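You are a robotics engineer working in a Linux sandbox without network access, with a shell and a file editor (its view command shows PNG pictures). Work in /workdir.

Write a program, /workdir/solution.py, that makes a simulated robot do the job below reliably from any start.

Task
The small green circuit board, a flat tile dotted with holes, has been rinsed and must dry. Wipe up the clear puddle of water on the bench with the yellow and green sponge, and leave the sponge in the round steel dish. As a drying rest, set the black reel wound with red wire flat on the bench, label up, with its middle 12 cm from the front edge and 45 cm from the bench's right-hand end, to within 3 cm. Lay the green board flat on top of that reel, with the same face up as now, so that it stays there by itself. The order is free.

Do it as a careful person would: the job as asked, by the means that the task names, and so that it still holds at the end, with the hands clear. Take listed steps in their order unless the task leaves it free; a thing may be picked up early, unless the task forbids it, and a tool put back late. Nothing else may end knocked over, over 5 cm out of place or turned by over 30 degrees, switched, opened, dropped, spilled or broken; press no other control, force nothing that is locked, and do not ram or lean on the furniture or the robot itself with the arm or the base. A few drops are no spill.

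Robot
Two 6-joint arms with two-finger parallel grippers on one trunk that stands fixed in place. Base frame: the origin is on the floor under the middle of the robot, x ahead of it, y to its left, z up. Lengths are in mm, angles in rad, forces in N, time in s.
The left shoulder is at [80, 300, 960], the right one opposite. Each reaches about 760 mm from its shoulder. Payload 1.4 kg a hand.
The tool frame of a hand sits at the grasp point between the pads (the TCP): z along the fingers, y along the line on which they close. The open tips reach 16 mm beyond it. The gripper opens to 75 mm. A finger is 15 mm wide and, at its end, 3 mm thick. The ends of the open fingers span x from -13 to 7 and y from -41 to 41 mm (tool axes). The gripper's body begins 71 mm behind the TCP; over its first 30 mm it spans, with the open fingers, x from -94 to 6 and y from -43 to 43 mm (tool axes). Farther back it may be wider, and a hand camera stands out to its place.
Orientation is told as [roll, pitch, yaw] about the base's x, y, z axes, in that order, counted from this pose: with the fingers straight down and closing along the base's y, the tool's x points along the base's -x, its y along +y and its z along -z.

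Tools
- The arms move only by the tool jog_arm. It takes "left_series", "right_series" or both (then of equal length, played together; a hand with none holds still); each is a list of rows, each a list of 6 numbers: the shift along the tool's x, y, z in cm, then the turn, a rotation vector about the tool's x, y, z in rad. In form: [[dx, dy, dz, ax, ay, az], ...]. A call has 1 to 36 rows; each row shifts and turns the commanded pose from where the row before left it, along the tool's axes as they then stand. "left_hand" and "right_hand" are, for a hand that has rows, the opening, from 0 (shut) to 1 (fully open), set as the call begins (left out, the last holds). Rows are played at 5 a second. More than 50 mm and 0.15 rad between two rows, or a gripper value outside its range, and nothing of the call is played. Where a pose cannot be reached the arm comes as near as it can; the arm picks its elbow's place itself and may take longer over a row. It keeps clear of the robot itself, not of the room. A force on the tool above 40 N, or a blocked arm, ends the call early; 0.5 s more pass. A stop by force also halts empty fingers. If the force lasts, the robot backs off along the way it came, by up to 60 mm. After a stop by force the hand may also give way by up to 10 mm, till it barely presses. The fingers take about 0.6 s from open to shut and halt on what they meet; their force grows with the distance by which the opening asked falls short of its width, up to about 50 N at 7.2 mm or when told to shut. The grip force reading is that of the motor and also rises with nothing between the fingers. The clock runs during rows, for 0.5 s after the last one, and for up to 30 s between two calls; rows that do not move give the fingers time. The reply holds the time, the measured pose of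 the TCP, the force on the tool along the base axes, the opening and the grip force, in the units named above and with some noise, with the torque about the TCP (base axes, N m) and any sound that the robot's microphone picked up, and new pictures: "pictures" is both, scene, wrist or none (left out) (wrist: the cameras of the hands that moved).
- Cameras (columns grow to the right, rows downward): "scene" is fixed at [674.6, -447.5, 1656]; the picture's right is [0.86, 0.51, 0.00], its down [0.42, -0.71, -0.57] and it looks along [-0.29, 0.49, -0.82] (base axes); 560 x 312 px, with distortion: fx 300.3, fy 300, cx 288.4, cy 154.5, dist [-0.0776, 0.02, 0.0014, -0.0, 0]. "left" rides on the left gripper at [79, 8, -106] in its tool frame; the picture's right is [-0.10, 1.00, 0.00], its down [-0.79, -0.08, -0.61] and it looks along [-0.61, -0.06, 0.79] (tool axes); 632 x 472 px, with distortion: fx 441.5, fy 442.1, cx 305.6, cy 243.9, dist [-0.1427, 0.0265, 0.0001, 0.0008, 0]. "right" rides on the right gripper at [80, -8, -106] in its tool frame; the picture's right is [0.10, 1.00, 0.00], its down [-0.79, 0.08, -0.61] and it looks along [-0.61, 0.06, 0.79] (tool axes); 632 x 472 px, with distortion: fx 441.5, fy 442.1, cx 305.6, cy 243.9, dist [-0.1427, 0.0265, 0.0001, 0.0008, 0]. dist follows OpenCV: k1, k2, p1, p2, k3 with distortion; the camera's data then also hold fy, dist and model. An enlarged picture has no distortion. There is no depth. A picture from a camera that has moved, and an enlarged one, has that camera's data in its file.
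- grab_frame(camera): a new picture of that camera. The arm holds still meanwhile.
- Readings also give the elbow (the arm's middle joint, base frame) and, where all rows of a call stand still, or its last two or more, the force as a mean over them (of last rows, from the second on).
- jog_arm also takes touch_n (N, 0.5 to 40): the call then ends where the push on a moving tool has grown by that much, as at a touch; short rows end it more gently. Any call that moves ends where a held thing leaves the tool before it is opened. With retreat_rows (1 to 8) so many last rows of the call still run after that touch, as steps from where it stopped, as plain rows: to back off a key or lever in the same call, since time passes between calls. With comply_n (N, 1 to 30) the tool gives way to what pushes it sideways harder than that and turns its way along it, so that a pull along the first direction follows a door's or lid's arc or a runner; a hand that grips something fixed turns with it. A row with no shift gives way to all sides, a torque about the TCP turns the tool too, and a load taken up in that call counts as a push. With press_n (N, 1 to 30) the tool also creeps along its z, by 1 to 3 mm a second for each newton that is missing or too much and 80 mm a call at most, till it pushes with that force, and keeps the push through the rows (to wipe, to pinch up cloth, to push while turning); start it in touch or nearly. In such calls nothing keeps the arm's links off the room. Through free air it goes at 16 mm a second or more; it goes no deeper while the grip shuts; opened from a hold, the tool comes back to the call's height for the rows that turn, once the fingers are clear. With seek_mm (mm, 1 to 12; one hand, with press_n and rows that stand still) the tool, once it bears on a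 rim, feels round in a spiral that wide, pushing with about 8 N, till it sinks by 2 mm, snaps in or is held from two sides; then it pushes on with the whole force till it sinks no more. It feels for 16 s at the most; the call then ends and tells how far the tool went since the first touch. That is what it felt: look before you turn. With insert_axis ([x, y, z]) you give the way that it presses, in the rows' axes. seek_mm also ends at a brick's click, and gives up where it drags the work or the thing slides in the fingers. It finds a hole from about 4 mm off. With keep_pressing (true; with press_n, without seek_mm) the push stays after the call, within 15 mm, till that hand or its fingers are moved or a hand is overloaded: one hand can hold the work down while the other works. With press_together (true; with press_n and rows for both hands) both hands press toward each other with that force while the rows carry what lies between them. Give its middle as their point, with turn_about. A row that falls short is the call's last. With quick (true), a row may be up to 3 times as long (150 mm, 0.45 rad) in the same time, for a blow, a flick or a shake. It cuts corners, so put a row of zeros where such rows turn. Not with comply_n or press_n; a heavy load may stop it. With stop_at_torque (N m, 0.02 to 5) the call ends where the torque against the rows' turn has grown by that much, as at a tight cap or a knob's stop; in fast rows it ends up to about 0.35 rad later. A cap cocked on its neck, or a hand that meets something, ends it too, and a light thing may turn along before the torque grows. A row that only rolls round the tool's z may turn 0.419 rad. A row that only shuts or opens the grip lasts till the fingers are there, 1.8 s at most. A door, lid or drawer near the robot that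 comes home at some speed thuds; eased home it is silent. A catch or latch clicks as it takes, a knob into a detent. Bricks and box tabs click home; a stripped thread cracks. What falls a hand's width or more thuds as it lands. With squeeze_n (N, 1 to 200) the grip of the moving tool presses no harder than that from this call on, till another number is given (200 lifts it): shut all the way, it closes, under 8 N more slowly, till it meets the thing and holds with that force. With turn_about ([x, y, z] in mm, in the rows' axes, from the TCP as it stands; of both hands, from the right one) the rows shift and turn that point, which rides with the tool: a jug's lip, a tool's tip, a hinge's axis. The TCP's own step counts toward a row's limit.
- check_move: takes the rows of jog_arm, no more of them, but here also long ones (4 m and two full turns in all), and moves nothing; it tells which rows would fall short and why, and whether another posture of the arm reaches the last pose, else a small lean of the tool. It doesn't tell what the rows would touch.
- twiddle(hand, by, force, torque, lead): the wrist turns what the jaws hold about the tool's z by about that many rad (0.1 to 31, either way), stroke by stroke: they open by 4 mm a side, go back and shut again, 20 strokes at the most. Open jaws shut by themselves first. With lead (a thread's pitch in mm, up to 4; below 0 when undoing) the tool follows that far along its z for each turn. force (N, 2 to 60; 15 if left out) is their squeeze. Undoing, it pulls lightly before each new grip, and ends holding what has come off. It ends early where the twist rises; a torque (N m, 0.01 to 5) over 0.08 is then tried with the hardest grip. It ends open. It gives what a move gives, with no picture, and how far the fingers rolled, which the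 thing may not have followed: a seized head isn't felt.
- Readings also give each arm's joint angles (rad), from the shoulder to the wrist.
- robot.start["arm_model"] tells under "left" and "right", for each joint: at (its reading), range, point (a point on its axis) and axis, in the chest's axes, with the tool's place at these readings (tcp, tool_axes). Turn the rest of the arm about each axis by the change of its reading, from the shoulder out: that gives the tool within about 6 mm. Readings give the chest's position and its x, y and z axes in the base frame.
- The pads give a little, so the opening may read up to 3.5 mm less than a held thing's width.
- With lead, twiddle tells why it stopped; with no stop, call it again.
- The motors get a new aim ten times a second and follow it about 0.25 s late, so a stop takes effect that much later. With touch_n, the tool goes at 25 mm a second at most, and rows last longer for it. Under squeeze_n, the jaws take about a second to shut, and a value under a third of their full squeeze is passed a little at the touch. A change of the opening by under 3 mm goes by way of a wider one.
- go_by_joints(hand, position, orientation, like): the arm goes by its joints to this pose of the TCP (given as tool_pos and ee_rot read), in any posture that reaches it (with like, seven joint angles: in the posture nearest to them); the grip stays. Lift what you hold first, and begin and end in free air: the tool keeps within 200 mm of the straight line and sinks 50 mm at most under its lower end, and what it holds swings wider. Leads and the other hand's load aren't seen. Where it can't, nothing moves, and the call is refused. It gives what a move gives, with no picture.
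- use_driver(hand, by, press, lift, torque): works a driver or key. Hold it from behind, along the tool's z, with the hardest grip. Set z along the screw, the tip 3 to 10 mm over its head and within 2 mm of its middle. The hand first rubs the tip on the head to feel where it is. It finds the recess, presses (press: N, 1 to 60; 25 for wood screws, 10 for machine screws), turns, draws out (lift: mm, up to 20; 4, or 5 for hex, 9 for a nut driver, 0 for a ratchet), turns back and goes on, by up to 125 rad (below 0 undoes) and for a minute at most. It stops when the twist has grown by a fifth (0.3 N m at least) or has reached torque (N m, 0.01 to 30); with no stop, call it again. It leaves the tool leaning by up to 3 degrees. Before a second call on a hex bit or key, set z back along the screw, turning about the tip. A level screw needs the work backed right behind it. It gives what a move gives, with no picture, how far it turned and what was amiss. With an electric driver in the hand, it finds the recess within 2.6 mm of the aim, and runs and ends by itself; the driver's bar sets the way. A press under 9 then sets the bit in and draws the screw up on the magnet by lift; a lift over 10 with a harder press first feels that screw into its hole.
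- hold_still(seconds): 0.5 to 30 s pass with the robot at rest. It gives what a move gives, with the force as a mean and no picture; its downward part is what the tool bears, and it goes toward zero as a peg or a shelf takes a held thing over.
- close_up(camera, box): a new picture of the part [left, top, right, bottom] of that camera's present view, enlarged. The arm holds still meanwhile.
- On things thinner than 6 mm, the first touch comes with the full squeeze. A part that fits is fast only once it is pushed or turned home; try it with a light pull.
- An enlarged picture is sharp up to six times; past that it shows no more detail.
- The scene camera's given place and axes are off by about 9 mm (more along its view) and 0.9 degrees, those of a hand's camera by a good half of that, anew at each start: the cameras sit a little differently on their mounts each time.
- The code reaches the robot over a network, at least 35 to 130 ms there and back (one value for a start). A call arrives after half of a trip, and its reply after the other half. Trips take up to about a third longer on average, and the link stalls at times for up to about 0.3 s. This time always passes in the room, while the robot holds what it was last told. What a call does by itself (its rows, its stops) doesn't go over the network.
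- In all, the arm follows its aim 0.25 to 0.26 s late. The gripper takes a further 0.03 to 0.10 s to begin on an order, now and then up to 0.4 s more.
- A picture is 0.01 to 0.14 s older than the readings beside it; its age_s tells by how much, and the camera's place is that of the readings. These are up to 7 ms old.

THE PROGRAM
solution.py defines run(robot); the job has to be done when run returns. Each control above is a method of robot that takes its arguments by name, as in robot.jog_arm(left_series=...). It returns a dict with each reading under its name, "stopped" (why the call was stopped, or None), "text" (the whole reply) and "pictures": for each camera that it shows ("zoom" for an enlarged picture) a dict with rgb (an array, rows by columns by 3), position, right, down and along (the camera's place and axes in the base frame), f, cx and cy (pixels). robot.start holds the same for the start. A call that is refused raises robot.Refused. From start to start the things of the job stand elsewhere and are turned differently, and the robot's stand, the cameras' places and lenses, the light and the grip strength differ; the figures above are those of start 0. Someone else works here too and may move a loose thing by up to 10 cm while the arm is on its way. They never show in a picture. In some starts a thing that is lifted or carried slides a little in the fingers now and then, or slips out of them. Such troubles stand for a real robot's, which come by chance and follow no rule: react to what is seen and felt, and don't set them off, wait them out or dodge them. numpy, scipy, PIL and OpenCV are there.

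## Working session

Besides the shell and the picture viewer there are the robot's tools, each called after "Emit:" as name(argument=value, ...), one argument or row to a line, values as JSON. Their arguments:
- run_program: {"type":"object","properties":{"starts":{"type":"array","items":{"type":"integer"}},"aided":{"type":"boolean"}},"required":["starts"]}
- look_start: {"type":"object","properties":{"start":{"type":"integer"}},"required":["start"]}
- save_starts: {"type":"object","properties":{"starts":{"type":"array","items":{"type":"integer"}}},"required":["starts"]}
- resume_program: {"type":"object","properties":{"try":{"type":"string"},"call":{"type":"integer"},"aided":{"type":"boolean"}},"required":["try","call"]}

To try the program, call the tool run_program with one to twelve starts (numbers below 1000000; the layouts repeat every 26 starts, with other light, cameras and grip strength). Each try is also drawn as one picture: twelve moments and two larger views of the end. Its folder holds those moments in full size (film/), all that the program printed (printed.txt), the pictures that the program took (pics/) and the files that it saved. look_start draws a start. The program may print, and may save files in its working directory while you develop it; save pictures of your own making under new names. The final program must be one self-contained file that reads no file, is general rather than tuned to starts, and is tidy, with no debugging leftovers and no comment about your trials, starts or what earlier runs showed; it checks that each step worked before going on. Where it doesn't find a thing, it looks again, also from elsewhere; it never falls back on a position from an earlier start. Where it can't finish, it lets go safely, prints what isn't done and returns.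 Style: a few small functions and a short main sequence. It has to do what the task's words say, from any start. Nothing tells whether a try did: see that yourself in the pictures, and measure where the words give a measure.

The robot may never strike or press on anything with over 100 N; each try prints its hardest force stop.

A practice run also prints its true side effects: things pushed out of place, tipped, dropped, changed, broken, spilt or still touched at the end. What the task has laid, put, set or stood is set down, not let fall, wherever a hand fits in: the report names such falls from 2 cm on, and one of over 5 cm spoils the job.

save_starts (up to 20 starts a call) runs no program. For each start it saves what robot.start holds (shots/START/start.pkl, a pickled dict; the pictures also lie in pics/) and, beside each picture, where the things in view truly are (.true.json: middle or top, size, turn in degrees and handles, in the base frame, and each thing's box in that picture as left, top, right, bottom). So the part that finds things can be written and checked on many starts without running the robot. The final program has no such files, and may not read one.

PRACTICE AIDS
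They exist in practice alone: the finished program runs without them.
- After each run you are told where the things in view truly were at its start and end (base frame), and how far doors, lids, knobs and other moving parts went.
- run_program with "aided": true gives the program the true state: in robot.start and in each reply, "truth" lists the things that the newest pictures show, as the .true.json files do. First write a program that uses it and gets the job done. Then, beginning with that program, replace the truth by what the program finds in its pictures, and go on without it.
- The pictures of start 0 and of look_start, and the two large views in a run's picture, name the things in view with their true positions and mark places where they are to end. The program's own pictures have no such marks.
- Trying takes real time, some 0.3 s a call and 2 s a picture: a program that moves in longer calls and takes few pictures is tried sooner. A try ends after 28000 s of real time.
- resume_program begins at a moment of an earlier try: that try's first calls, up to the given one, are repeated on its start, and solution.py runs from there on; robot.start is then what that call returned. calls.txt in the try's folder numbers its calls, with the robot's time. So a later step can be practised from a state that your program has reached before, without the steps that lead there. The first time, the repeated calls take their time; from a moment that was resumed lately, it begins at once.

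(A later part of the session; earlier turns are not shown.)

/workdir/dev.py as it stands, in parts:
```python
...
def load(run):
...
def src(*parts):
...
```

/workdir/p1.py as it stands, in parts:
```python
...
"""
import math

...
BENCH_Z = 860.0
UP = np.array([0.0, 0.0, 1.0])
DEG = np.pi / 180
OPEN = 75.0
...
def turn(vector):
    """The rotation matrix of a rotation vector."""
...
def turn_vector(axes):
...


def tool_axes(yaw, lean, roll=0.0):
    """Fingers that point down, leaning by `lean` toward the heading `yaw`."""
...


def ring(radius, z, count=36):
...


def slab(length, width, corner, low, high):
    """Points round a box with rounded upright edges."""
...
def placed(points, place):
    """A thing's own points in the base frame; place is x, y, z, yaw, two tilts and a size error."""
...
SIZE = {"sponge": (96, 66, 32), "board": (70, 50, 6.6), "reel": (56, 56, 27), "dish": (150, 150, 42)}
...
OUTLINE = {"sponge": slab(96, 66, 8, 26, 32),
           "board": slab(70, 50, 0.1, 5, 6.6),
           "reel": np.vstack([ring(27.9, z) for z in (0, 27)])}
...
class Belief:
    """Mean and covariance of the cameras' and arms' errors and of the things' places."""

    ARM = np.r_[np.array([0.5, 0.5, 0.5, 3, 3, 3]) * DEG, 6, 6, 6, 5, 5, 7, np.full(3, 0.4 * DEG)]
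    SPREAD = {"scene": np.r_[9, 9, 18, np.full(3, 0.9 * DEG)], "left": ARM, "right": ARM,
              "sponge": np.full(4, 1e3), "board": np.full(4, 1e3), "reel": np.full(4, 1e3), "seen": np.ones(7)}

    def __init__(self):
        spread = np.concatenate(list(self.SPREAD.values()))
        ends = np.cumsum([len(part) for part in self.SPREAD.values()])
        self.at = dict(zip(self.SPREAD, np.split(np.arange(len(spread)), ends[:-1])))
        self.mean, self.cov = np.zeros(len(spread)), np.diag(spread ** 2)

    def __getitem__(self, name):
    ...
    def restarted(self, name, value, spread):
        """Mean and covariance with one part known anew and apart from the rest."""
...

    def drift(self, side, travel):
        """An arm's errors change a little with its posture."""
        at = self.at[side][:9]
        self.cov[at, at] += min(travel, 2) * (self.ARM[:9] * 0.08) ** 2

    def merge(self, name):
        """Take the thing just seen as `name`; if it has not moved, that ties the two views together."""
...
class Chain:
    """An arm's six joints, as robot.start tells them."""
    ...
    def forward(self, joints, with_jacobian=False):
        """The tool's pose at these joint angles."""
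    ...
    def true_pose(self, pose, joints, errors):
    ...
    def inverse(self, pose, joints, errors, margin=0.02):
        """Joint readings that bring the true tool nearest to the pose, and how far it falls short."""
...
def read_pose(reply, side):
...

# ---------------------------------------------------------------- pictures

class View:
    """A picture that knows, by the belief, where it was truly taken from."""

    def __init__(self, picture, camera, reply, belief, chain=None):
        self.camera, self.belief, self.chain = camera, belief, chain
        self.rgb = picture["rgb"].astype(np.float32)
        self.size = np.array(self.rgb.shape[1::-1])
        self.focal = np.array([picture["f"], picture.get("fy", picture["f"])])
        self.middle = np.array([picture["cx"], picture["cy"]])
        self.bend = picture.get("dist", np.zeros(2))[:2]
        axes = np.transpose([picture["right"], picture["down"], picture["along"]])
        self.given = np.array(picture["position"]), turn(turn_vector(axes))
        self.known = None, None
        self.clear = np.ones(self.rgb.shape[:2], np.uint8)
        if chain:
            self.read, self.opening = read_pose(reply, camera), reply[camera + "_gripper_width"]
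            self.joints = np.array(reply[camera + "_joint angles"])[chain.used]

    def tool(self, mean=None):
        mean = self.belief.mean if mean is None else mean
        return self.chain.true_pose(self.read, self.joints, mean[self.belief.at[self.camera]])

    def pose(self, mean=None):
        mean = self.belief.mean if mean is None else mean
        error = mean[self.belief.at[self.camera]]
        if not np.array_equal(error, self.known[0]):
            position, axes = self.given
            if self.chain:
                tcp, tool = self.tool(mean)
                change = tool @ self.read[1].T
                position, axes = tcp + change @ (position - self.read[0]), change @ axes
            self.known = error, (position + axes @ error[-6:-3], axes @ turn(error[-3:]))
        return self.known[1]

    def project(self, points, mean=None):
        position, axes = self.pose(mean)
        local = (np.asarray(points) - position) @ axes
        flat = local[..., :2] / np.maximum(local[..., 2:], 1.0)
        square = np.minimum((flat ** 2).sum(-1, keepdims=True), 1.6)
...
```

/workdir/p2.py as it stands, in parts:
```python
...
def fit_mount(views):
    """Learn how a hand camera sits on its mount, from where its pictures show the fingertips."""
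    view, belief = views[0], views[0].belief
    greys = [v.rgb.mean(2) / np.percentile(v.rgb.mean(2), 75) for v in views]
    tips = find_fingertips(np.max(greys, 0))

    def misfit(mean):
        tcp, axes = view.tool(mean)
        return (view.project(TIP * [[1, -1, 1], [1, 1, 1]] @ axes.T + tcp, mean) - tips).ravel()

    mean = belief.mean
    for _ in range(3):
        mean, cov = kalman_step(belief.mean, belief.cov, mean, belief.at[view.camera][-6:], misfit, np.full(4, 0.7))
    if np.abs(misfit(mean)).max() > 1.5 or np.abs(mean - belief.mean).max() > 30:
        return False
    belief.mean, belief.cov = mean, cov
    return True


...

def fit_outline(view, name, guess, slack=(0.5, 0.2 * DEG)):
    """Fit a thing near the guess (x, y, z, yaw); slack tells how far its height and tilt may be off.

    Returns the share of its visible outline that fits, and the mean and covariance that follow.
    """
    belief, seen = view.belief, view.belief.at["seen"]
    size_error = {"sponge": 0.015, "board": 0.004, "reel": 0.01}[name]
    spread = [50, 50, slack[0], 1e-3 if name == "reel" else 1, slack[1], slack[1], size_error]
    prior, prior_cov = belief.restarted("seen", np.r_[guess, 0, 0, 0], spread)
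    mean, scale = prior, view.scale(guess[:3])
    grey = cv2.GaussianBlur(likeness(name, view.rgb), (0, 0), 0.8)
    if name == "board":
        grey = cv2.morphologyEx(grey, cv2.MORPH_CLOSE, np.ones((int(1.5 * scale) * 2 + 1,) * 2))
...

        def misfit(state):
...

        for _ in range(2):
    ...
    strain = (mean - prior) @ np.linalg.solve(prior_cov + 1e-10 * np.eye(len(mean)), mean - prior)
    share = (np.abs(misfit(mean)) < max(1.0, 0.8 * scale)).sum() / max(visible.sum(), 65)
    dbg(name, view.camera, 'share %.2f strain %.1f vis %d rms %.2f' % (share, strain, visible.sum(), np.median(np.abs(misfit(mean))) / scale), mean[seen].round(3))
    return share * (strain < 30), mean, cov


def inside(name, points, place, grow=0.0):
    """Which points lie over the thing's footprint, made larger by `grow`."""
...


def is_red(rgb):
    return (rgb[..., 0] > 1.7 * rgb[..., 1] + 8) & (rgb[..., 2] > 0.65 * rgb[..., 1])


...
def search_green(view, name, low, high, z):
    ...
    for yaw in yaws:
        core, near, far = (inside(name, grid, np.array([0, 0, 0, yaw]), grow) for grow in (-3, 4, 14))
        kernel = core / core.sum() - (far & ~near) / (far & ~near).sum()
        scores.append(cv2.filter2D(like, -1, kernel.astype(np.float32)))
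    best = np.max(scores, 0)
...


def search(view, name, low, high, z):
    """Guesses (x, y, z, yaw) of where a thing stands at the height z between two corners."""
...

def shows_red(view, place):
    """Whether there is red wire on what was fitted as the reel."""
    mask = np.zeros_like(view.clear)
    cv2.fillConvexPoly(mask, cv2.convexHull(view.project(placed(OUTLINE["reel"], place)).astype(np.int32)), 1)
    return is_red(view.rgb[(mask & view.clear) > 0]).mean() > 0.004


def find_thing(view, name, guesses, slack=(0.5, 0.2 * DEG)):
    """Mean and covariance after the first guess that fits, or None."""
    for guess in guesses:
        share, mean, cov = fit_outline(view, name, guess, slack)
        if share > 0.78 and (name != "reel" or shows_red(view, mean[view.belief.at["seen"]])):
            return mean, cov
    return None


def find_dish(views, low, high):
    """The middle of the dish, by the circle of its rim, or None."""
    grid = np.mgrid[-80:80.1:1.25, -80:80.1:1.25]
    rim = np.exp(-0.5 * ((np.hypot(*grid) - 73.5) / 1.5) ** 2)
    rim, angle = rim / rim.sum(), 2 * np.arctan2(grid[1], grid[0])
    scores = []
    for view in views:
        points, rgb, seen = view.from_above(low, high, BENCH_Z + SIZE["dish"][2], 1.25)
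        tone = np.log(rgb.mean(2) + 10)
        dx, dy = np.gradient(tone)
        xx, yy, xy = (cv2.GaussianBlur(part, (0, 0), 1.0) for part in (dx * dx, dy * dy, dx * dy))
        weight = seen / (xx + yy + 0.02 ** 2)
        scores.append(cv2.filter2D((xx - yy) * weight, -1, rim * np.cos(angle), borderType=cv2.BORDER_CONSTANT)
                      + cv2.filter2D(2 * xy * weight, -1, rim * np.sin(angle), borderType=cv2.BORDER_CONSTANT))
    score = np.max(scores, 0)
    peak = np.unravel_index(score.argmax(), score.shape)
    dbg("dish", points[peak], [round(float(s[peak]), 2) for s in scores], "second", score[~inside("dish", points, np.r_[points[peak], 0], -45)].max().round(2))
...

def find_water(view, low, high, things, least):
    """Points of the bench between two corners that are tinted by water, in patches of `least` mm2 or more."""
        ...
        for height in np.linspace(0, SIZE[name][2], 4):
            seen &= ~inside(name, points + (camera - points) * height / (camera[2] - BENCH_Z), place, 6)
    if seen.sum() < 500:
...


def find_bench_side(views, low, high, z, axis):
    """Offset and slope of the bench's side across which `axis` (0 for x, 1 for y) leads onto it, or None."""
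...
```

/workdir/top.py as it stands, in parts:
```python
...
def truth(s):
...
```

View /workdir/v/a.png

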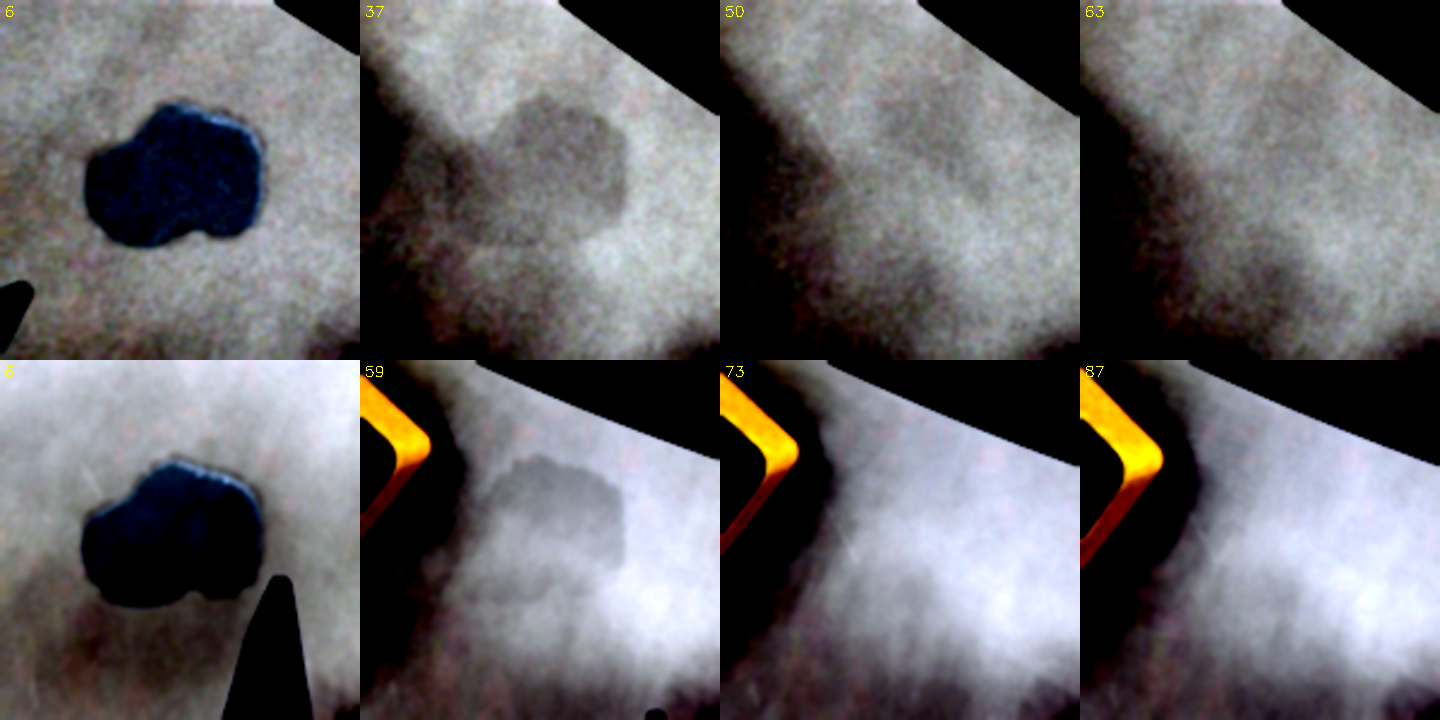

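```bash
cd /workdir && python - <<'E'
s=open('p1.py').read()
s=s.replace('''    SPREAD = {"scene": np.r_[9, 9, 18, np.full(3, 0.9 * DEG)], "left": ARM, "right": ARM,
              "sponge": np.full(4, 1e3), "board": np.full(4, 1e3), "reel": np.full(4, 1e3), "seen": np.ones(7)}''',
'''    UNKNOWN = np.full(4, 1e3)
    SPREAD = {"left": ARM, "right": ARM, "sponge": UNKNOWN, "board": UNKNOWN, "reel": UNKNOWN, "seen": np.ones(7)}''')
s=s.replace('''    def drift(self, side, travel):''','''    def expect(self, name, place):
        """A thing has been moved, to about this place."""
        self.mean, self.cov = self.restarted(name, place, self.UNKNOWN)

    def drift(self, side, travel):''')
old=s[s.index("# ---------------------------------------------------------------- pictures"):]
new='''# ---------------------------------------------------------------- pictures

class View:
    """A hand camera's picture that knows, by the belief, where it was truly taken from."""

    def __init__(self, picture, side, reply, belief, chain):
        self.side, self.belief, self.chain = side, belief, chain
        self.rgb = picture["rgb"].astype(np.float32)
        self.size = np.array(self.rgb.shape[1::-1])
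        self.focal, self.middle = np.array([picture["f"], picture["fy"]]), np.array([picture["cx"], picture["cy"]])
        self.bend = picture["dist"][:2]
        axes = np.transpose([picture["right"], picture["down"], picture["along"]])
        self.given = np.array(picture["position"]), turn(turn_vector(axes))
        self.read, self.opening = read_pose(reply, side), reply[side + "_gripper_width"]
        self.joints = np.array(reply[side + "_joint angles"])[chain.used]
        self.known = None, None
        self.mask_hand()

    def tool(self, mean=None):
        mean = self.belief.mean if mean is None else mean
        return self.chain.true_pose(self.read, self.joints, mean[self.belief.at[self.side]])

    def pose(self, mean=None):
        """The camera's true pose; the last six of an arm's errors are those of the camera's mount."""
        errors = (self.belief.mean if mean is None else mean)[self.belief.at[self.side]]
        if not np.array_equal(errors, self.known[0]):
            tcp, tool = self.tool(mean)
            change = tool @ self.read[1].T
            position, axes = tcp + change @ (self.given[0] - self.read[0]), change @ self.given[1]
            self.known = errors, (position + axes @ errors[-6:-3], axes @ turn(errors[-3:]))
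        return self.known[1]

    def project(self, points, mean=None):
        position, axes = self.pose(mean)
        local = (np.asarray(points) - position) @ axes
        flat = local[..., :2] / np.maximum(local[..., 2:], 1.0)
        square = np.minimum((flat ** 2).sum(-1, keepdims=True), 1.6)
        return flat * (1 + self.bend[0] * square + self.bend[1] * square ** 2) * self.focal + self.middle

    def scale(self, point):
        """Pixels per mm at a point."""
        return self.focal[0] / np.linalg.norm(point - self.pose()[0])

    def covered_by(self, points):
        mask = np.zeros(self.rgb.shape[:2], np.uint8)
        return cv2.fillConvexPoly(mask, cv2.convexHull(self.project(points).astype(np.int32)), 1) > 0

    def hide(self, points):
        """Leave out what lies behind these points."""
        self.clear &= ~self.covered_by(points)

    def mask_hand(self):
        self.clear = np.ones(self.rgb.shape[:2], bool)
        tcp, axes = self.tool()
        for part in [(FINGER + [0, self.opening / 2, 0]) * [1, side, 1] for side in (1, -1)] + [PALM]:
            self.hide(part @ axes.T + tcp)

    def sees(self, pixels):
        inside = ((pixels >= 2) & (pixels < self.size - 3)).all(-1)
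        at = np.where(inside[..., None], pixels, 0).round().astype(int)
        return inside & self.clear[at[..., 1], at[..., 0]]

    def colours(self, points, blur):
        """The colours at a grid of points, blurred by so many mm, and which of them are seen."""
        pixels = self.project(points).astype(np.float32)
        smooth = cv2.GaussianBlur(self.rgb, (0, 0), max(0.5, blur * self.scale(points.mean((0, 1)))))
        return cv2.remap(smooth, pixels[..., 0], pixels[..., 1], cv2.INTER_LINEAR), self.sees(pixels)

    def from_above(self, low, high, z, step=2.0):
        """The level plane z between two corners: its points, their colours, and which are seen."""
        x, y = np.meshgrid(*(np.arange(a, b, step) for a, b in zip(low, high)), indexing="ij")
        points = np.dstack([x, y, np.full_like(x, z)])
        return points, *self.colours(points, 0.3 * step)


FINGER = np.array([[6, -1, 18], [6, 4.5, 18], [-14, -1, 16], [-75, -1, -71], [7, 30, -62], [7, 11, -8], [7, -1, -62]])
PALM = np.array([[x, y, -71] for x in (-100, 10) for y in (-70, 70)] + [[10, y, -90] for y in (-70, 70)])
'''
s=s.replace(old,new)
open('p1.py','w').write(s)

s=open('p2.py').read()
s=s.replace("view.camera","view.side")
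s=s.replace('''def fit_outline(view, name, guess, slack=(0.5, 0.2 * DEG)):
    """Fit a thing near the guess (x, y, z, yaw); slack tells how far its height and tilt may be off.
''','''def fit_outline(view, name, guess, slack, least):
    """Fit a thing near the guess (x, y, z, yaw); slack tells how far its height and tilt may be off.
''').replace("max(visible.sum(), 65)","max(visible.sum(), least)")
s=s.replace('''    Returns the share of its visible outline that fits, and the mean and covariance that follow.''','''    Returns the share of its visible outline that fits, and the mean and covariance that follow.
    Of the 90 points on the outline, `least` are expected to be visible.''')
old=s[s.index("def inside(name"):s.index("def is_red")]
new='''def gap(name, points, place):
    """How far points lie outside the thing's footprint."""
    local = (points[..., :2] - place[:2]) @ turn(UP * place[3])[:2, :2]
    if name in ("reel", "dish"):
        return np.linalg.norm(local, axis=-1) - SIZE[name][0] / 2
    return (np.abs(local) - np.array(SIZE[name][:2]) / 2).max(-1)


'''
s=s.replace(old,new)
s=s.replace('''        core, near, far = (inside(name, grid, np.array([0, 0, 0, yaw]), grow) for grow in (-3, 4, 14))
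        kernel = core / core.sum() - (far & ~near) / (far & ~near).sum()
''','''        outside = gap(name, grid, np.array([0, 0, 0, yaw]))
        core, border = outside < -3, (outside > 4) & (outside < 14)
        kernel = core / core.sum() - border / border.sum()
''')
old=s[s.index("def shows_red"):s.index("def find_water")]
new='''def shows_red(view, place):
    """Whether there is red wire on what was fitted as the reel."""
    return is_red(view.rgb[view.covered_by(placed(OUTLINE["reel"], place)) & view.clear]).mean() > 0.004


def find_thing(view, name, guesses, slack, least):
    """Mean and covariance after the first guess that fits, or None."""
    for guess in guesses:
        share, mean, cov = fit_outline(view, name, guess, slack, least)
        if share > 0.78 and (name != "reel" or shows_red(view, mean[view.belief.at["seen"]])):
            return mean, cov
    return None


def find_dish(view, low, high, least=0.7):
    """Where the circle of the dish's rim fits best, and how well; `least` is the share of it to be seen."""
    grid = np.mgrid[-80:80.1:1.25, -80:80.1:1.25]
    rim = np.exp(-0.5 * ((np.hypot(*grid) - 73.5) / 1.5) ** 2)
    rim, angle = rim / rim.sum(), 2 * np.arctan2(grid[1], grid[0])
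    points, rgb, seen = view.from_above(np.add(low, -80), np.add(high, 80), BENCH_Z + SIZE["dish"][2], 1.25)
    dx, dy = np.gradient(np.log(rgb.mean(2) + 10))
    xx, yy, xy = (cv2.GaussianBlur(part, (0, 0), 1.0) for part in (dx * dx, dy * dy, dx * dy))
    weight = seen / (xx + yy + 0.02 ** 2)
    score = (cv2.filter2D((xx - yy) * weight, -1, rim * np.cos(angle))
             + cv2.filter2D(2 * xy * weight, -1, rim * np.sin(angle)))
    score = (score / np.maximum(cv2.filter2D(seen * 1.0, -1, rim), least))[64:-64, 64:-64]
    peak = np.unravel_index(score.argmax(), score.shape)
    dbg("dish", view.side, points[64:, 64:][peak], "%.2f" % score[peak])
    return score[peak], np.r_[points[64:, 64:][peak][:2], BENCH_Z, 0]


'''
s=s.replace(old,new)
s=s.replace("seen &= ~inside(name, points + (camera - points) * height / (camera[2] - BENCH_Z), place, 6)","seen &= gap(name, points + (camera - points) * height / (camera[2] - BENCH_Z), place) > 6")
s=s.replace('''def find_bench_side(''','''def shows_film(view, water):
    """Whether the bench is still darker inside the outline of the water than just outside it."""
    outline = cv2.convexHull(water[:, :2].astype(np.float32))[:, 0]
    outward = (outline - outline.mean(0)) / np.linalg.norm(outline - outline.mean(0), axis=1)[:, None]
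    pairs = np.array([np.c_[outline + k * outward, np.full(len(outline), BENCH_Z)] for k in (-5, 5)])
    rgb, seen = view.colours(pairs, 2)
    step = np.log(rgb[0].mean(1) + 1) - np.log(rgb[1].mean(1) + 1)
    dbg("film", seen.all(0).mean(), np.percentile(step, [10, 25, 50, 75, 90]).round(3))
    return seen.all(0).mean() < 0.6 or np.median(step[seen.all(0)]) < -0.015


def find_bench_side(''')
open('p2.py','w').write(s)
E
cat > p3.py <<'E'


# ---------------------------------------------------------------- moving

class Trouble(Exception):
    """A step has not worked."""


def between(first, second, share):
    return first[0] + (second[0] - first[0]) * share, first[1] @ turn(turn_vector(first[1].T @ second[1]) * share)


def distance(first, second, lever=230):
    """How far two poses are apart; a turn counts as the way of a lever's end."""
    return max(np.linalg.norm(second[0] - first[0]), lever * np.linalg.norm(turn_vector(first[1].T @ second[1])))


def shifted(pose, shift):
    return pose[0] + shift, pose[1]


def backed(pose, back, up=0.0):
    """The pose drawn back along the fingers and raised."""
    return shifted(pose, up * UP - back * pose[1][:, 2])


class Arm:
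    """Moves one arm to true poses, as far as the belief knows them."""

    def __init__(self, cell, side):
        self.cell, self.side, self.chain = cell, side, Chain(cell.robot.start, side)
        self.load = None

    def read(self, name):
        return np.array(self.cell.reply[f"{self.side}_{name}"])

    def joints(self):
        return self.read("joint angles")[self.chain.used]

    def pose(self):
        return self.chain.true_pose(read_pose(self.cell.reply, self.side), self.joints(), self.cell.belief[self.side])

    def heading(self, point):
        """The direction from the shoulder to a point."""
        x, y = point[:2] - self.chain.points[0, :2]
        return math.atan2(y, x)

    def solve(self, pose, joints=None, margin=0.02):
        joints = self.chain.start if joints is None else joints
        return self.chain.inverse(pose, joints, self.cell.belief[self.side], margin)

    def reaches(self, *poses):
        return all(self.solve(pose, margin=0.06)[1] < 1 for pose in poses)

    def jog(self, rows, **options):
        reply = self.cell.reply = self.cell.robot.jog_arm(**{self.side + "_series": rows}, **options)
        if "out of reach" in reply["text"]: dbg("REACH", self.side, [l for l in reply["text"].split("\n") if "out of reach" in l])
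        if reply["stopped"]:
            raise Trouble(reply["stopped"])
        if self.load and self.read("gripper_width") < GRIP[self.load].least:
            raise Trouble(f"the {self.load} is not in the fingers")

    def play(self, path, step, **options):
        """Go through these joint readings in rows of `step` mm at most."""
        poses = [self.chain.forward(path[0])]
        for first, second in zip(path, path[1:]):
            marks = [self.chain.forward(joints) for joints in np.linspace(first, second, 5)]
            count = int(4 * max(map(distance, marks, marks[1:])) / step) + 1
            poses += [self.chain.forward(joints) for joints in np.linspace(first, second, count + 1)[1:]]
        rows = [[*a[1].T @ (b[0] - a[0]) / 10, *turn_vector(a[1].T @ b[1])] for a, b in zip(poses, poses[1:])]
        rows = np.vstack([rows, np.zeros(6)]).tolist()
        self.cell.belief.drift(self.side, np.abs(np.diff(path, axis=0)).sum())
        for i in range(0, len(rows), 36):
            self.jog(rows[i:i + 36], **options)

    def swing(self, pose):
        """Go up out of the things' way, then by the joints through free air."""
        here = self.pose()
        if here[0][2] < BENCH_Z + 75:
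            self.line(backed(here, 20, 12), backed(here, 20, max(12, BENCH_Z + 75 - here[0][2])))
        self.play([self.solve(self.pose(), self.joints(), 0)[0], self.solve(pose)[0]], 30)

    def line(self, *poses, step=15, **options):
        """Go in straight lines through the poses."""
        last = self.pose()
        path = [self.solve(last, self.joints(), 0)[0]]
        for pose in poses:
            count = int(distance(last, pose) / (0.9 * step)) + 1
            for share in np.arange(1, count + 1) / count:
                path.append(self.solve(between(last, pose, share), path[-1])[0])
            last = pose
        self.play(path, step, **options)

    def settle(self, pose, within, tries=4):
        """Go to the pose, and take up what the soft joints leave over."""
        for _ in range(tries):
            if distance(self.pose(), pose, 100) > within:
                self.line(pose, step=10)
                dbg("   settle", (self.pose()[0] - pose[0]).round(1), (turn_vector(self.pose()[1] @ pose[1].T) / DEG).round(1), self.read("force"))

    def grip(self, width, force=15, load=None):
        """Open the fingers to a width, or shut them on a load."""
        self.load = load
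        self.jog([[0.0] * 6] * 7, squeeze_n=force, **{self.side + "_hand": width / OPEN})
        dbg("grip", width, self.read("gripper_width"), self.read("grip_force"))


# ---------------------------------------------------------------- looking

HOME = {"left": (np.array([270.0, 330, 1000]), tool_axes(0, 0)),
        "right": (np.array([290.0, -300, 1010]), tool_axes(0, 0))}
LOOKOUTS = {"left": [(440, 220), (500, 80), (500, -60)], "right": [(440, -280), (500, -130), (500, 40)]}
CAMERA = np.array([79.0, 0, -106])
NEAR, FAR = np.array([290.0, -420.0]), np.array([720.0, 420.0])
FLAT, LOOSE = (0.5, 0.2 * DEG), (6, 6 * DEG)
RAISED = {"sponge": 10, "board": 22}


class Cell:
    """The robot and what it knows of the bench."""

    def __init__(self, robot):
        self.robot, self.reply, self.belief = robot, robot.start, Belief()
        self.left, self.right = Arm(self, "left"), Arm(self, "right")
        self.seen, self.dish, self.corner, self.water = set(), None, None, None

    def place(self, name):
        return self.dish if name == "dish" else self.belief[name]

    def things(self, but=None):
        return {name: self.place(name) for name in sorted(self.seen - {but})}

    def other(self, arm):
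        return self.left if arm is self.right else self.right

    def look(self, arm):
        picture = self.robot.grab_frame(camera=arm.side)["pictures"][arm.side]
        return View(picture, arm.side, self.reply, self.belief, arm.chain)

    def adopt(self, name, fit):
        if fit:
            self.belief.mean, self.belief.cov = fit
            self.belief.merge(name)
            self.seen.add(name)
        dbg("spot", name, self.belief["seen"].round(2) if fit else None)
        return bool(fit)

    def confirm(self, view, name, least=45):
        """Find a thing again near the place where it is believed to be."""
        place = self.belief[name]
        raised = place[2] > BENCH_Z + 3
        guess = np.r_[place[:2], place[2] if raised else BENCH_Z, place[3]]
        return self.adopt(name, find_thing(view, name, [guess], LOOSE if raised else FLAT, least))

    def spot(self, view, name):
        """Find a thing anywhere in a picture: on the bench, or else raised and tilted."""
        if name == "dish":
            score, place = find_dish(view, NEAR, FAR)
            if score > 0.5:
                self.dish, self.seen = place, self.seen | {name}
            return score > 0.5
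        if name in self.seen and self.confirm(view, name):
            return True
        fit = find_thing(view, name, search(view, name, NEAR, FAR, BENCH_Z), FLAT, 65)
        if not fit and name in self.seen and name in RAISED:
            fit = find_thing(view, name, search(view, name, NEAR, FAR, BENCH_Z + RAISED[name]), LOOSE, 65)
        return self.adopt(name, fit)


def park(arm):
    if not arm.load and distance(arm.pose(), HOME[arm.side]) > 40:
        arm.swing(HOME[arm.side])


def face(cell, arm, point, away=300):
    """A picture that shows a point of the bench well, clear of the fingers, from as near as the arm gets."""
    park(cell.other(arm))
    for far, lean in itertools.product(range(away, 900, 50), np.arange(0, 41, 5) * DEG):
        axes = tool_axes(arm.heading(np.array(point)), lean)
        pose = np.r_[point[:2], BENCH_Z] - axes @ (CAMERA + far * np.array([-0.38, 0, 0.925])), axes
        if pose[0][2] > BENCH_Z + 80 and arm.reaches(pose):
            arm.swing(pose)
            break
    return cell.look(arm)


def locate(cell, name):
    """Look for a thing where it was last, and then all over the bench."""
    arms = [cell.right, cell.left] if name in ("sponge", "dish") else [cell.left, cell.right]
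    arms = [arm for arm in arms if not arm.load]
    looks = [(arm, cell.place(name), away) for arm in arms for away in (280, 380) if name in cell.seen]
    looks += [(arm, (x + more, y), 350) for more in (0, 120) for arm in arms for x, y in LOOKOUTS[arm.side]]
    for arm, point, away in looks:
        view = face(cell, arm, point, away)
        if cell.spot(view, name):
            return view
    raise Trouble(f"the {name} is not to be seen")


def look_round(cell, arm):
    """Pictures of the arm's half of the bench; they also tell how its camera sits."""
    arm.swing(HOME[arm.side])
    views = [cell.look(arm)] + [face(cell, arm, point, 350) for point in LOOKOUTS[arm.side]]
    for x, y in LOOKOUTS[arm.side][::-1] + [(None, None)]:
        if fit_mount(views):
            for view in views:
                view.mask_hand()
            return views
        if x:
            views.append(face(cell, arm, (x + 80, y + 40)))
    raise Trouble(f"the {arm.side} camera does not show its fingertips")


def find_corner(cell, views):
    """The bench's front right corner."""
    front = find_bench_side(views, (230, -340), (480, 300), BENCH_Z - 30, 0)
    for y in (-410, -370, -450):
        view = face(cell, cell.right, (front[0] + 60, y), 350)
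        end = find_bench_side([view], (front[0] + 15, -560), (front[0] + 180, -280), BENCH_Z - 3, 1)
        if end is not None:
            y = end @ [1, front[0] + 80]
            return np.array([front @ [1, y + 450], y, BENCH_Z, 0])
    raise Trouble("the bench's end is not to be seen")


def find_puddle(cell, views):
    """The points of the puddle: the largest patch of water that a closer look bears out."""
    low, high = cell.corner[:2] + [10, 20], cell.corner[:2] + [280, 900]
    patches = [patch for view in views for patch in find_water(view, low, high, cell.things(), 500)]
    for patch in sorted(patches, key=len, reverse=True)[:3]:
        view = face(cell, cell.left, patch.mean(0))
        near = find_water(view, np.maximum(patch.mean(0)[:2] - 100, low), patch.mean(0)[:2] + 100, cell.things(), 500)
        if near:
            return near[0]
    raise Trouble("the puddle is not to be seen")


def survey(cell):
    """Learn how the cameras sit and where everything is."""
    views = look_round(cell, cell.left) + look_round(cell, cell.right)
    for view, name in itertools.product(views, ("board", "sponge", "reel")):
        cell.spot(view, name)
    score, dish = max((find_dish(view, NEAR, FAR) for view in views[::-1][:4]), key=lambda found: found[0])
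    if score > 0.5:
        cell.dish, cell.seen = dish, cell.seen | {"dish"}
    for name in sorted(SIZE.keys() - cell.seen):
        locate(cell, name)
    cell.corner = find_corner(cell, views)
    cell.water = find_puddle(cell, views)
    dbg("SURVEY", cell.corner, cell.things(), cell.water.mean(0), len(cell.water))
E
cat > p4.py <<'E'


# ---------------------------------------------------------------- planning

# The TCP's place behind a thing's middle and over its foot, the squeeze (N) and the least width in the fingers.
Grip = namedtuple("Grip", "back height force least")
GRIP = {"sponge": Grip(8, 25, 8, 25), "reel": Grip(0, 20, 15, 35), "board": Grip(2, 17.5, 15, 55)}
# Balls that hold the hand, in tool axes: x, y, z and radius. The last is the camera.
HAND = np.array([[0, 40, 8, 8], [0, -40, 8, 8], [-8, 46, -22, 14], [-8, -46, -22, 14], [84, 0, -110, 25]])
LEANS = np.array([20, 25, 30, 15, 35, 40, 10, 45, 5, 50]) * DEG


def wrapped(angle):
    """The same direction of a line, within a quarter turn of zero."""
    return (angle + np.pi / 2) % np.pi - np.pi / 2


def grip_pose(name, place, heading, lean):
    return place[:3] + turn(UP * heading) @ [-GRIP[name].back, 0, GRIP[name].height], tool_axes(heading, lean)


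def is_clear(balls, things):
    """Whether balls (x, y, z, radius) touch none of the things."""
    low = balls[:, 2] - balls[:, 3]
    return not any(((gap(name, balls, place) < balls[:, 3]) & (low < place[2] + SIZE[name][2])).any()
                   for name, place in things.items())


def hand_is_clear(pose, things):
    balls = np.c_[HAND[:, :3] @ pose[1].T + pose[0], HAND[:, 3]]
    return is_clear(balls, things) and balls[-1, 2] - balls[-1, 3] > BENCH_Z + 5


def has_room(name, place, things, margin):
    """Whether a thing at this place keeps a margin to the others."""
    corners = placed(OUTLINE[name] * [1, 1, 0], np.r_[place, 0, 0, 0])
    edge = np.linspace(corners, np.roll(corners, 1, 0), 5).reshape(-1, 3)
    return is_clear(np.c_[edge, np.full(len(edge), margin)], things)


def spots_near(cell, place, radii):
    """Places on the front part of the bench round a place, the nearest first."""
    spots = [np.r_[place[:2] + shift[:2], BENCH_Z, place[3]] for r in radii for shift in ring(r, 0, 8 if r else 1)]
    return [spot for spot in spots if 55 < spot[0] - cell.corner[0] < 225 and spot[1] - cell.corner[1] > 80]


def headings(arm, name, place):
    """The headings from which the fingers can take a thing."""
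    straight = arm.heading(place)
    if name == "reel":
        return straight + np.array([0, 25, -25, 50, -50]) * DEG
    return [straight + wrapped(place[3] + (np.pi / 2 if name == "board" else 0) - straight)]


def goal_pose(arm, name, goal, lean):
    """The pose in which the arm holds a thing at the goal, or None; the soft sponge may be tilted for it."""
    for more in np.array([0, 5, 10] if name == "sponge" else [0]) * DEG:
        pose = grip_pose(name, goal, arm.heading(goal), lean + more)
        if arm.reaches(backed(pose, -5, 30)):
            return pose
    return None


def plan_grip(cell, name, place, goals):
    """An arm, a heading and a lean with which a thing can be taken from a place to the goals, or None."""
    things = cell.things(but=name)
    for arm, lean in itertools.product([cell.right, cell.left][::1 if name == "sponge" else -1], LEANS):
        for heading in headings(arm, name, place):
            pose = grip_pose(name, place, heading, lean)
            if (hand_is_clear(pose, things) and arm.reaches(backed(pose, -5, 30), backed(pose, 60, 12))
                    and all(goal_pose(arm, name, goal, lean) for goal in goals)):
                return arm, heading, lean
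    return None


def plan_nudge(cell, name, goals):
    """An arm, two poses and the new place, to slide and turn a thing to where it can be taken, or None."""
    place, things = cell.belief[name], cell.things(but=name)
    taker = cell.right if name == "sponge" else cell.left
    for spot, share in itertools.product([place] + spots_near(cell, place, (45, 90)), (1, 0.7)):
        angle = share * (taker.heading(spot) - headings(taker, name, spot)[0])
        if not plan_grip(cell, name, spot + [0, 0, 0, angle], goals):
            continue
        for angle in np.clip(angle, -np.array([50, 25]) * DEG, np.array([50, 25]) * DEG):
            way = np.linspace(place, spot + [0, 0, 0, angle], 7)
            if not all(has_room(name, stop, things, 3) for stop in way[1:]):
                continue
            for arm, lean in itertools.product((taker, cell.other(taker)), LEANS):
                first = arm.heading(way[3]) - angle / 2
                poses = [(stop[:3] + (SIZE[name][2] + 10) * UP, tool_axes(first + stop[3] - place[3], lean))
                         for stop in way[::3]]
                if all(hand_is_clear(pose, things) and arm.reaches(backed(pose, -5, 20)) for pose in poses):
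                    return arm, poses[0], poses[-1], way[-1]
    return None


# ---------------------------------------------------------------- handling

def hover(cell, arm, name, pose):
    """Look at a thing from over it; whether it is still about where it was."""
    park(cell.other(arm))
    before = cell.belief[name]
    arm.swing(backed(pose, 60, 12))
    if not cell.spot(cell.look(arm), name):
        raise Trouble(f"the {name} is not where it was")
    return np.linalg.norm(cell.belief[name][:2] - before[:2]) < 15


def nudge(cell, name, goals):
    """Slide and turn a thing with two fingertips on its top."""
    plan = plan_nudge(cell, name, goals)
    if not plan:
        raise Trouble(f"the {name} lies where no hand can take it")
    arm, first, last, place = plan
    dbg("NUDGE", arm.side, first[0], last[0], place - cell.belief[name], np.degrees(np.arccos(-first[1][2, 2])))
    before = cell.belief[name]
    if hover(cell, arm, name, backed(first, -10)):
        first, last = (shifted(pose, (cell.belief[name] - before)[:3] * [1, 1, 0]) for pose in (first, last))
        arm.grip(SIZE[name][1] - 24)
        arm.settle(shifted(first, 18 * UP), 3)
        arm.settle(first, 3, tries=2)
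        cell.belief.expect(name, place)
        arm.line(last, step=10)
        arm.line(shifted(arm.pose(), 35 * UP))
        arm.grip(OPEN)
        locate(cell, name)


def close_in(cell, arm, name, heading, lean):
    """Bring the open fingers round a thing, looking once more just before they get there."""
    def pose():
        place = cell.belief[name]
        nearest = heading + wrapped(headings(arm, name, place)[0] - heading)
        return grip_pose(name, place, heading if name == "reel" else nearest, lean)

    back = SIZE[name][2] + 8
    arm.settle(backed(pose(), back), 2.5)
    before = cell.belief[name]
    if not cell.confirm(cell.look(arm), name) or np.linalg.norm(cell.belief[name][:2] - before[:2]) > 10:
        raise Trouble(f"the {name} is not where it was")
    arm.settle(backed(pose(), back), 1.2)
    target = pose()
    cell.belief.expect(name, cell.belief[name])
    arm.settle(target, 1.5, tries=3)
    dbg("AT", name, (arm.pose()[0] - target[0]) @ turn(UP * heading), arm.read("force"))
    if arm.pose()[0][2] - target[0][2] > (3.5 if name == "board" else 7):
        raise Trouble(f"a finger has come down on the {name}")


def take(cell, name, goals):
    """Pick a thing up so that it can be brought to the goals; the arm that holds it and its lean."""
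    for _ in range(6):
        plan = plan_grip(cell, name, cell.belief[name], goals)
        if not plan:
            nudge(cell, name, goals)
            continue
        arm, heading, lean = plan
        dbg("PLAN", name, arm.side, round(heading / DEG), round(lean / DEG))
        if hover(cell, arm, name, grip_pose(name, cell.belief[name], heading, lean)):
            close_in(cell, arm, name, heading, lean)
            arm.grip(0, GRIP[name].force, load=name)
            return arm, lean
    raise Trouble(f"the {name} could not be taken")


def held_place(arm, pose):
    """About where the load is with the tool at this pose."""
    grip, heading = GRIP[arm.load], math.atan2(-pose[1][0, 1], pose[1][1, 1])
    yaw = heading + (np.pi / 2 if arm.load == "board" else 0)
    return np.r_[pose[0] + turn(UP * heading) @ [grip.back, 0, -grip.height], yaw]


def carry(cell, arm, pose):
    """Take the load to over the pose, as low as the things on the way allow."""
    things, start = cell.things(but=arm.load), arm.pose()
    for lift in (16, 28, 40, 56):
        z = BENCH_Z + GRIP[arm.load].height + lift
        first, last = ((np.r_[end[0][:2], max(z, end[0][2])], end[1]) for end in (start, pose))
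        way = [between(first, last, share) for share in np.linspace(0, 1, 20)]
        if all(hand_is_clear(shifted(stop, -6 * UP), things) and has_room(arm.load, held_place(arm, stop), things, 10)
               for stop in way):
            break
    dbg("CARRY", arm.load, lift)
    for stop in (first, last):
        arm.line(stop)
        arm.settle(stop, 4, tries=2)
        cell.belief.expect(arm.load, held_place(arm, arm.pose()))


def set_down(cell, arm, pose, slack):
    """Lower the load to the pose and let go, unless it meets something more than `slack` too high."""
    name = arm.load
    arm.settle(shifted(pose, (slack + 4) * UP), 1.5)
    arm.settle(shifted(pose, -1 * UP), 1.5, tries=3)
    dbg("DOWN", name, (arm.pose()[0] - pose[0]).round(1), arm.read("force"))
    if arm.pose()[0][2] - pose[0][2] > slack:
        raise Trouble(f"the {name} does not come down")
    cell.belief.expect(name, held_place(arm, (pose[0] + (name == "sponge") * 5 * UP, pose[1])))
    arm.grip(OPEN)
    arm.line(backed(arm.pose(), 25, 15), step=8)


def free_spot(cell, name, near, radii=(0, 30, 60, 90, 120, 150)):
    """A place on the bench for a thing, with room for the fingers, or None."""
    things = cell.things(but=name)
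    return next((spot for spot in spots_near(cell, near, radii) if has_room(name, spot, things, 22)), None)


def lay_aside(cell, arm, near):
    """Lay the load on a free part of the bench; the arm keeps its lean."""
    lean = math.acos(-arm.pose()[1][2, 2])
    for spot in spots_near(cell, near, (0, 30, 60, 90, 120, 150)):
        pose = grip_pose(arm.load, spot, arm.heading(spot), lean)
        if has_room(arm.load, held_place(arm, pose), cell.things(but=arm.load), 25) and arm.reaches(pose):
            carry(cell, arm, pose)
            return set_down(cell, arm, pose, 20)


def recover(cell):
    """After trouble: lay down what is still held, open the hands and draw them up."""
    for arm in (cell.left, cell.right):
        if arm.load and arm.read("gripper_width") >= GRIP[arm.load].least:
            with suppress(Trouble, cell.robot.Refused):
                lay_aside(cell, arm, held_place(arm, arm.pose()))
        if arm.load:
            cell.belief.expect(arm.load, held_place(arm, arm.pose()) * [1, 1, 0, 1] + [0, 0, BENCH_Z, 0])
        with suppress(Trouble, cell.robot.Refused):
            if arm.load or arm.read("gripper_width") < OPEN - 2:
                arm.load = None
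                arm.line(backed(arm.pose(), 25, 30))
                arm.grip(OPEN)


# ---------------------------------------------------------------- the job

def reel_goal(cell):
    return cell.corner + [120, 450, 0, 0]


def wipe(cell, arm, lean):
    """Rub the sponge to and fro over the puddle until the other hand's camera shows it dry."""
    water = cell.water
    for _ in range(3):
        middle = (water.min(0) + water.max(0)) / 2
        pose = goal_pose(arm, "sponge", middle, lean) or grip_pose("sponge", middle, arm.heading(middle), lean)
        across, ahead = pose[1][:, 1], np.cross(pose[1][:, 1], UP)
        for start in (shifted(pose, 25 * across), shifted(pose, -25 * across)):
            carry(cell, arm, start)
            arm.settle(shifted(start, 2 * UP), 3, tries=2)
            strokes = [shifted(pose, (pose[0] - start[0]) * k) for k in (2, -2, 2, -2, 0)]
            arm.line(*strokes, press_n=2, insert_axis=(pose[1].T @ -UP).tolist())
            dbg("WIPED", (arm.pose()[0] - pose[0]).round(1), arm.read("force"), arm.read("gripper_width"))
        carry(cell, arm, shifted(pose, -140 * ahead))
        view = face(cell, cell.other(arm), middle)
        view.hide(placed(slab(120, 90, 8, 0, 50), np.r_[held_place(arm, arm.pose()), 0, 0, 0]))
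        park(cell.other(arm))
        rest = find_water(view, np.maximum(middle[:2] - 80, cell.corner[:2] + 10), middle[:2] + 80, cell.things("sponge"), 60)
        if not rest and not shows_film(view, cell.water):
            cell.water = None
            return
        water = np.vstack(rest) if rest else cell.water
    raise Trouble("the bench is still wet")


def stow(cell, arm, lean):
    """Lay the sponge in the dish, after a look from over it that the dish is still there."""
    for _ in range(3):
        pose = goal_pose(arm, "sponge", cell.dish, lean)
        if not pose:
            break
        carry(cell, arm, pose)
        view = cell.look(arm)
        view.hide(placed(slab(104, 76, 8, -3, 36), np.r_[held_place(arm, arm.pose()), 0, 0, 0]))
        score, dish = find_dish(view, cell.dish[:2] - 18, cell.dish[:2] + 18, least=0.25)
        if score > 0.5:
            return set_down(cell, arm, shifted(pose, (dish - cell.dish)[:3] + 8 * UP), 14)
        carry(cell, arm, backed(shifted(pose, [0, -60, 0]), 0))
        locate(cell, "dish")
        park(cell.other(arm))
    raise Trouble("the sponge could not be brought to the dish")


def clean_up(cell):
    goals = [cell.dish] + ([] if cell.water is None else [cell.water.mean(0)])
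    arm, lean = take(cell, "sponge", goals)
    if cell.water is not None:
        wipe(cell, arm, lean)
    stow(cell, arm, lean)


def is_clean(cell):
    view = locate(cell, "sponge")
    if cell.water is not None or not (cell.spot(view, "dish") or locate(cell, "dish")):
        return False
    offset = (cell.belief["sponge"] - cell.dish)[:3]
    dbg("IN DISH", offset)
    return np.linalg.norm(offset[:2]) < 22 and offset[2] < 24


def set_reel(cell):
    arm, lean = take(cell, "reel", [reel_goal(cell)])
    pose = goal_pose(arm, "reel", reel_goal(cell), lean)
    carry(cell, arm, pose)
    set_down(cell, arm, pose, 8)


def is_reel_set(cell):
    locate(cell, "reel")
    dbg("REEL OFF", cell.belief["reel"] - reel_goal(cell))
    return np.linalg.norm((cell.belief["reel"] - reel_goal(cell))[:2]) < 18


def board_goal(cell):
    """The board's place on the reel, with its feet hanging round the flange."""
    return np.r_[cell.belief["reel"][:2], BENCH_Z + RAISED["board"], 0]


def hide_board(cell, view):
    view.hide(placed(slab(75, 55, 1, -2, 10), cell.belief["seen"]))


def lay_board(cell):
    arm, lean = take(cell, "board", [board_goal(cell)])
    carry(cell, arm, goal_pose(arm, "board", board_goal(cell), lean))
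    view = cell.look(arm)
    if not cell.confirm(view, "board"):
        raise Trouble("the board does not sit well in the fingers")
    level = turn([*-cell.belief["seen"][4:6], 0])
    hide_board(cell, view)
    if not cell.confirm(view, "reel", least=28):
        raise Trouble("the reel is not where it was")
    position, axes = arm.pose()
    set_down(cell, arm, (board_goal(cell)[:3] + level @ (position - cell.belief["board"][:3]), level @ axes), 4)


def is_board_laid(cell):
    view = locate(cell, "board")
    tilt = np.linalg.norm(cell.belief["seen"][4:6])
    if cell.belief["board"][2] < BENCH_Z + 12:
        return False
    hide_board(cell, view)
    cell.confirm(view, "reel", least=28)
    offset = (cell.belief["board"] - board_goal(cell))[:3]
    dbg("ON REEL", offset, tilt / DEG)
    return np.linalg.norm(offset[:2]) < 8 and abs(offset[2]) < 6 and tilt < 4 * DEG


STEPS = [("the puddle wiped up and the sponge in the dish", is_clean, clean_up),
         ("the reel in its place", is_reel_set, set_reel),
         ("the board on the reel", is_board_laid, lay_board)]


def run(robot):
    cell = Cell(robot)
    survey(cell)
    for what, is_done, do in STEPS:
        for attempt in range(5):
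            try:
                if is_done(cell):
                    break
                do(cell)
            except (Trouble, robot.Refused) as trouble:
                print(trouble); dbg("TROUBLE", trouble)
                recover(cell)
        else:
            print("Not done:", what)
    park(cell.left)
    park(cell.right)
E
sed -i 's/^import math$/import itertools\nimport math\nfrom collections import namedtuple\nfrom contextlib import suppress/' p1.py
cat > mk.sh <<'E'
cd /workdir; cat p1.py p2.py p3.py p4.py rec.py > solution.py; python -c "import solution"
E
sh mk.sh
cat > t8.py <<'E'
from dev import *
import time,json
from top import truth
M=src('p1.py','p2.py','p3.py','p4.py'); D=M.DEG
for s in range(26):
    st=pickle.load(open(f'shots/{s}/start.pkl','rb'))
    R=type('R',(),{'start':st}); cell=M.Cell(R); T=truth(s)
    b=T['green practice board']['centre']; fx,ry=b[0]-220,b[1]-510
    c=np.array(T['sponge']['corners'])[:,:2]; e=[c[1]-c[0],c[2]-c[1]]; e.sort(key=lambda v:-np.linalg.norm(v))
    cell.belief.expect('sponge',[*T['sponge']['centre'][:2],860,np.arctan2(e[0][1],e[0][0])]); cell.belief.expect('board',[*b[:2],860,np.pi/2]); cell.belief.expect('reel',[fx+180,ry+630,860,0])
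    cell.dish=np.r_[T['steel parts dish']['centre'][:2],860.,0]; cell.seen={'sponge','board','reel','dish'}; cell.corner=np.array([fx,ry,860,0])
    goals=[cell.dish,np.array([fx+80,ry+540,860])]; t=time.time(); o=[]
    f=lambda p:p and (p[0].side[0],round(p[1]/D),round(p[2]/D))
    for k in range(4):
        p=M.plan_grip(cell,'sponge',cell.belief['sponge'],goals)
        if p: break
        n=M.plan_nudge(cell,'sponge',goals)
        if not n: o.append('STUCK'); break
        o.append((n[0].side[0],((n[3]-cell.belief['sponge'])*[1,1,1,1/D]).round().tolist(),round(np.arccos(-n[1][1][2,2])/D))); cell.belief.expect('sponge',n[3])
    o.append(f(p)); 
    if p: o.append([round(np.arccos(-M.goal_pose(p[0],'sponge',g,p[2])[1][2,2])/D) for g in goals])
    cell.belief.expect('sponge',cell.dish); g=M.reel_goal(cell)
    o.append(f(M.plan_grip(cell,'reel',cell.belief['reel'],[g]))); cell.belief.expect('reel',g)
    o.append(f(M.plan_grip(cell,'board',cell.belief['board'],[M.board_goal(cell)])))
    print(s,*o,round(time.time()-t,1))
E
python t8.py
```

```text
0 ('r', 56, 20) [20, 20] ('l', -12, 20) ('l', 0, 20) 0.0
1 ('r', 24, 20) [20, 25] ('l', -11, 20) ('l', 0, 25) 0.1
2 ('r', [-32.0, 32.0, 0.0, -50.0], 40) ('r', 34, 30) [30, 40] ('l', -4, 20) ('l', 0, 30) 0.9
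3 ('r', -23, 25) [25, 35] ('l', -5, 20) ('l', 0, 20) 0.1
4 ('r', -21, 20) [20, 25] ('l', -11, 20) ('l', 0, 25) 0.1
5 ('r', 109, 20) [20, 20] ('l', -12, 20) ('l', 0, 20) 0.0
6 ('r', 23, 20) [20, 20] ('l', -12, 20) ('l', 0, 20) 0.0
7 ('l', -78, 35) [45, 35] ('l', -12, 20) ('l', 0, 20) 0.3
8 ('r', [0.0, 0.0, 0.0, 50.0], 20) ('r', 2, 20) [20, 25] ('l', -11, 20) ('l', 0, 25) 0.5
9 ('r', 101, 20) [20, 20] ('l', -12, 20) ('l', 0, 20) 0.0
10 ('r', 23, 20) [20, 20] ('l', -12, 20) ('l', 0, 20) 0.0
11 ('r', 5, 20) [20, 20] ('l', -17, 20) ('l', 0, 30) 0.0
12 ('r', 95, 35) [35, 35] ('l', -17, 20) ('l', 0, 30) 0.1
13 ('r', 0, 25) [25, 25] ('l', -11, 20) ('l', 0, 25) 0.0
14 ('r', 90, 45) [45, 45] ('l', -11, 20) ('l', 0, 25) 0.1
15 ('r', 24, 25) [25, 35] ('l', -5, 20) ('l', 0, 20) 0.1
16 ('r', 5, 20) [20, 25] ('l', -11, 20) ('l', 0, 25) 0.1
17 ('r', -10, 20) [20, 20] ('l', -12, 20) ('l', 0, 20) 0.0
18 ('r', 16, 20) [20, 20] ('l', -17, 20) ('l', 0, 30) 0.0
19 ('r', 61, 20) [20, 25] ('l', -11, 20) ('l', 0, 25) 0.1
20 ('r', 21, 20) [20, 25] ('l', -11, 20) ('l', 0, 25) 0.0
21 ('r', 125, 20) [20, 20] ('l', -12, 20) ('l', 0, 20) 0.0
22 ('l', -45, 35) [45, 35] ('l', -4, 20) ('l', 0, 30) 0.3
23 ('r', 52, 35) [35, 35] ('l', -5, 20) ('l', 0, 20) 0.1
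24 ('r', [0.0, 0.0, 0.0, 30.0], 35) ('r', 18, 30) [30, 35] ('l', -5, 20) ('l', 0, 20) 0.2
25 ('r', -10, 25) [25, 35] ('l', -5, 20) ('l', 0, 20) 0.1
```

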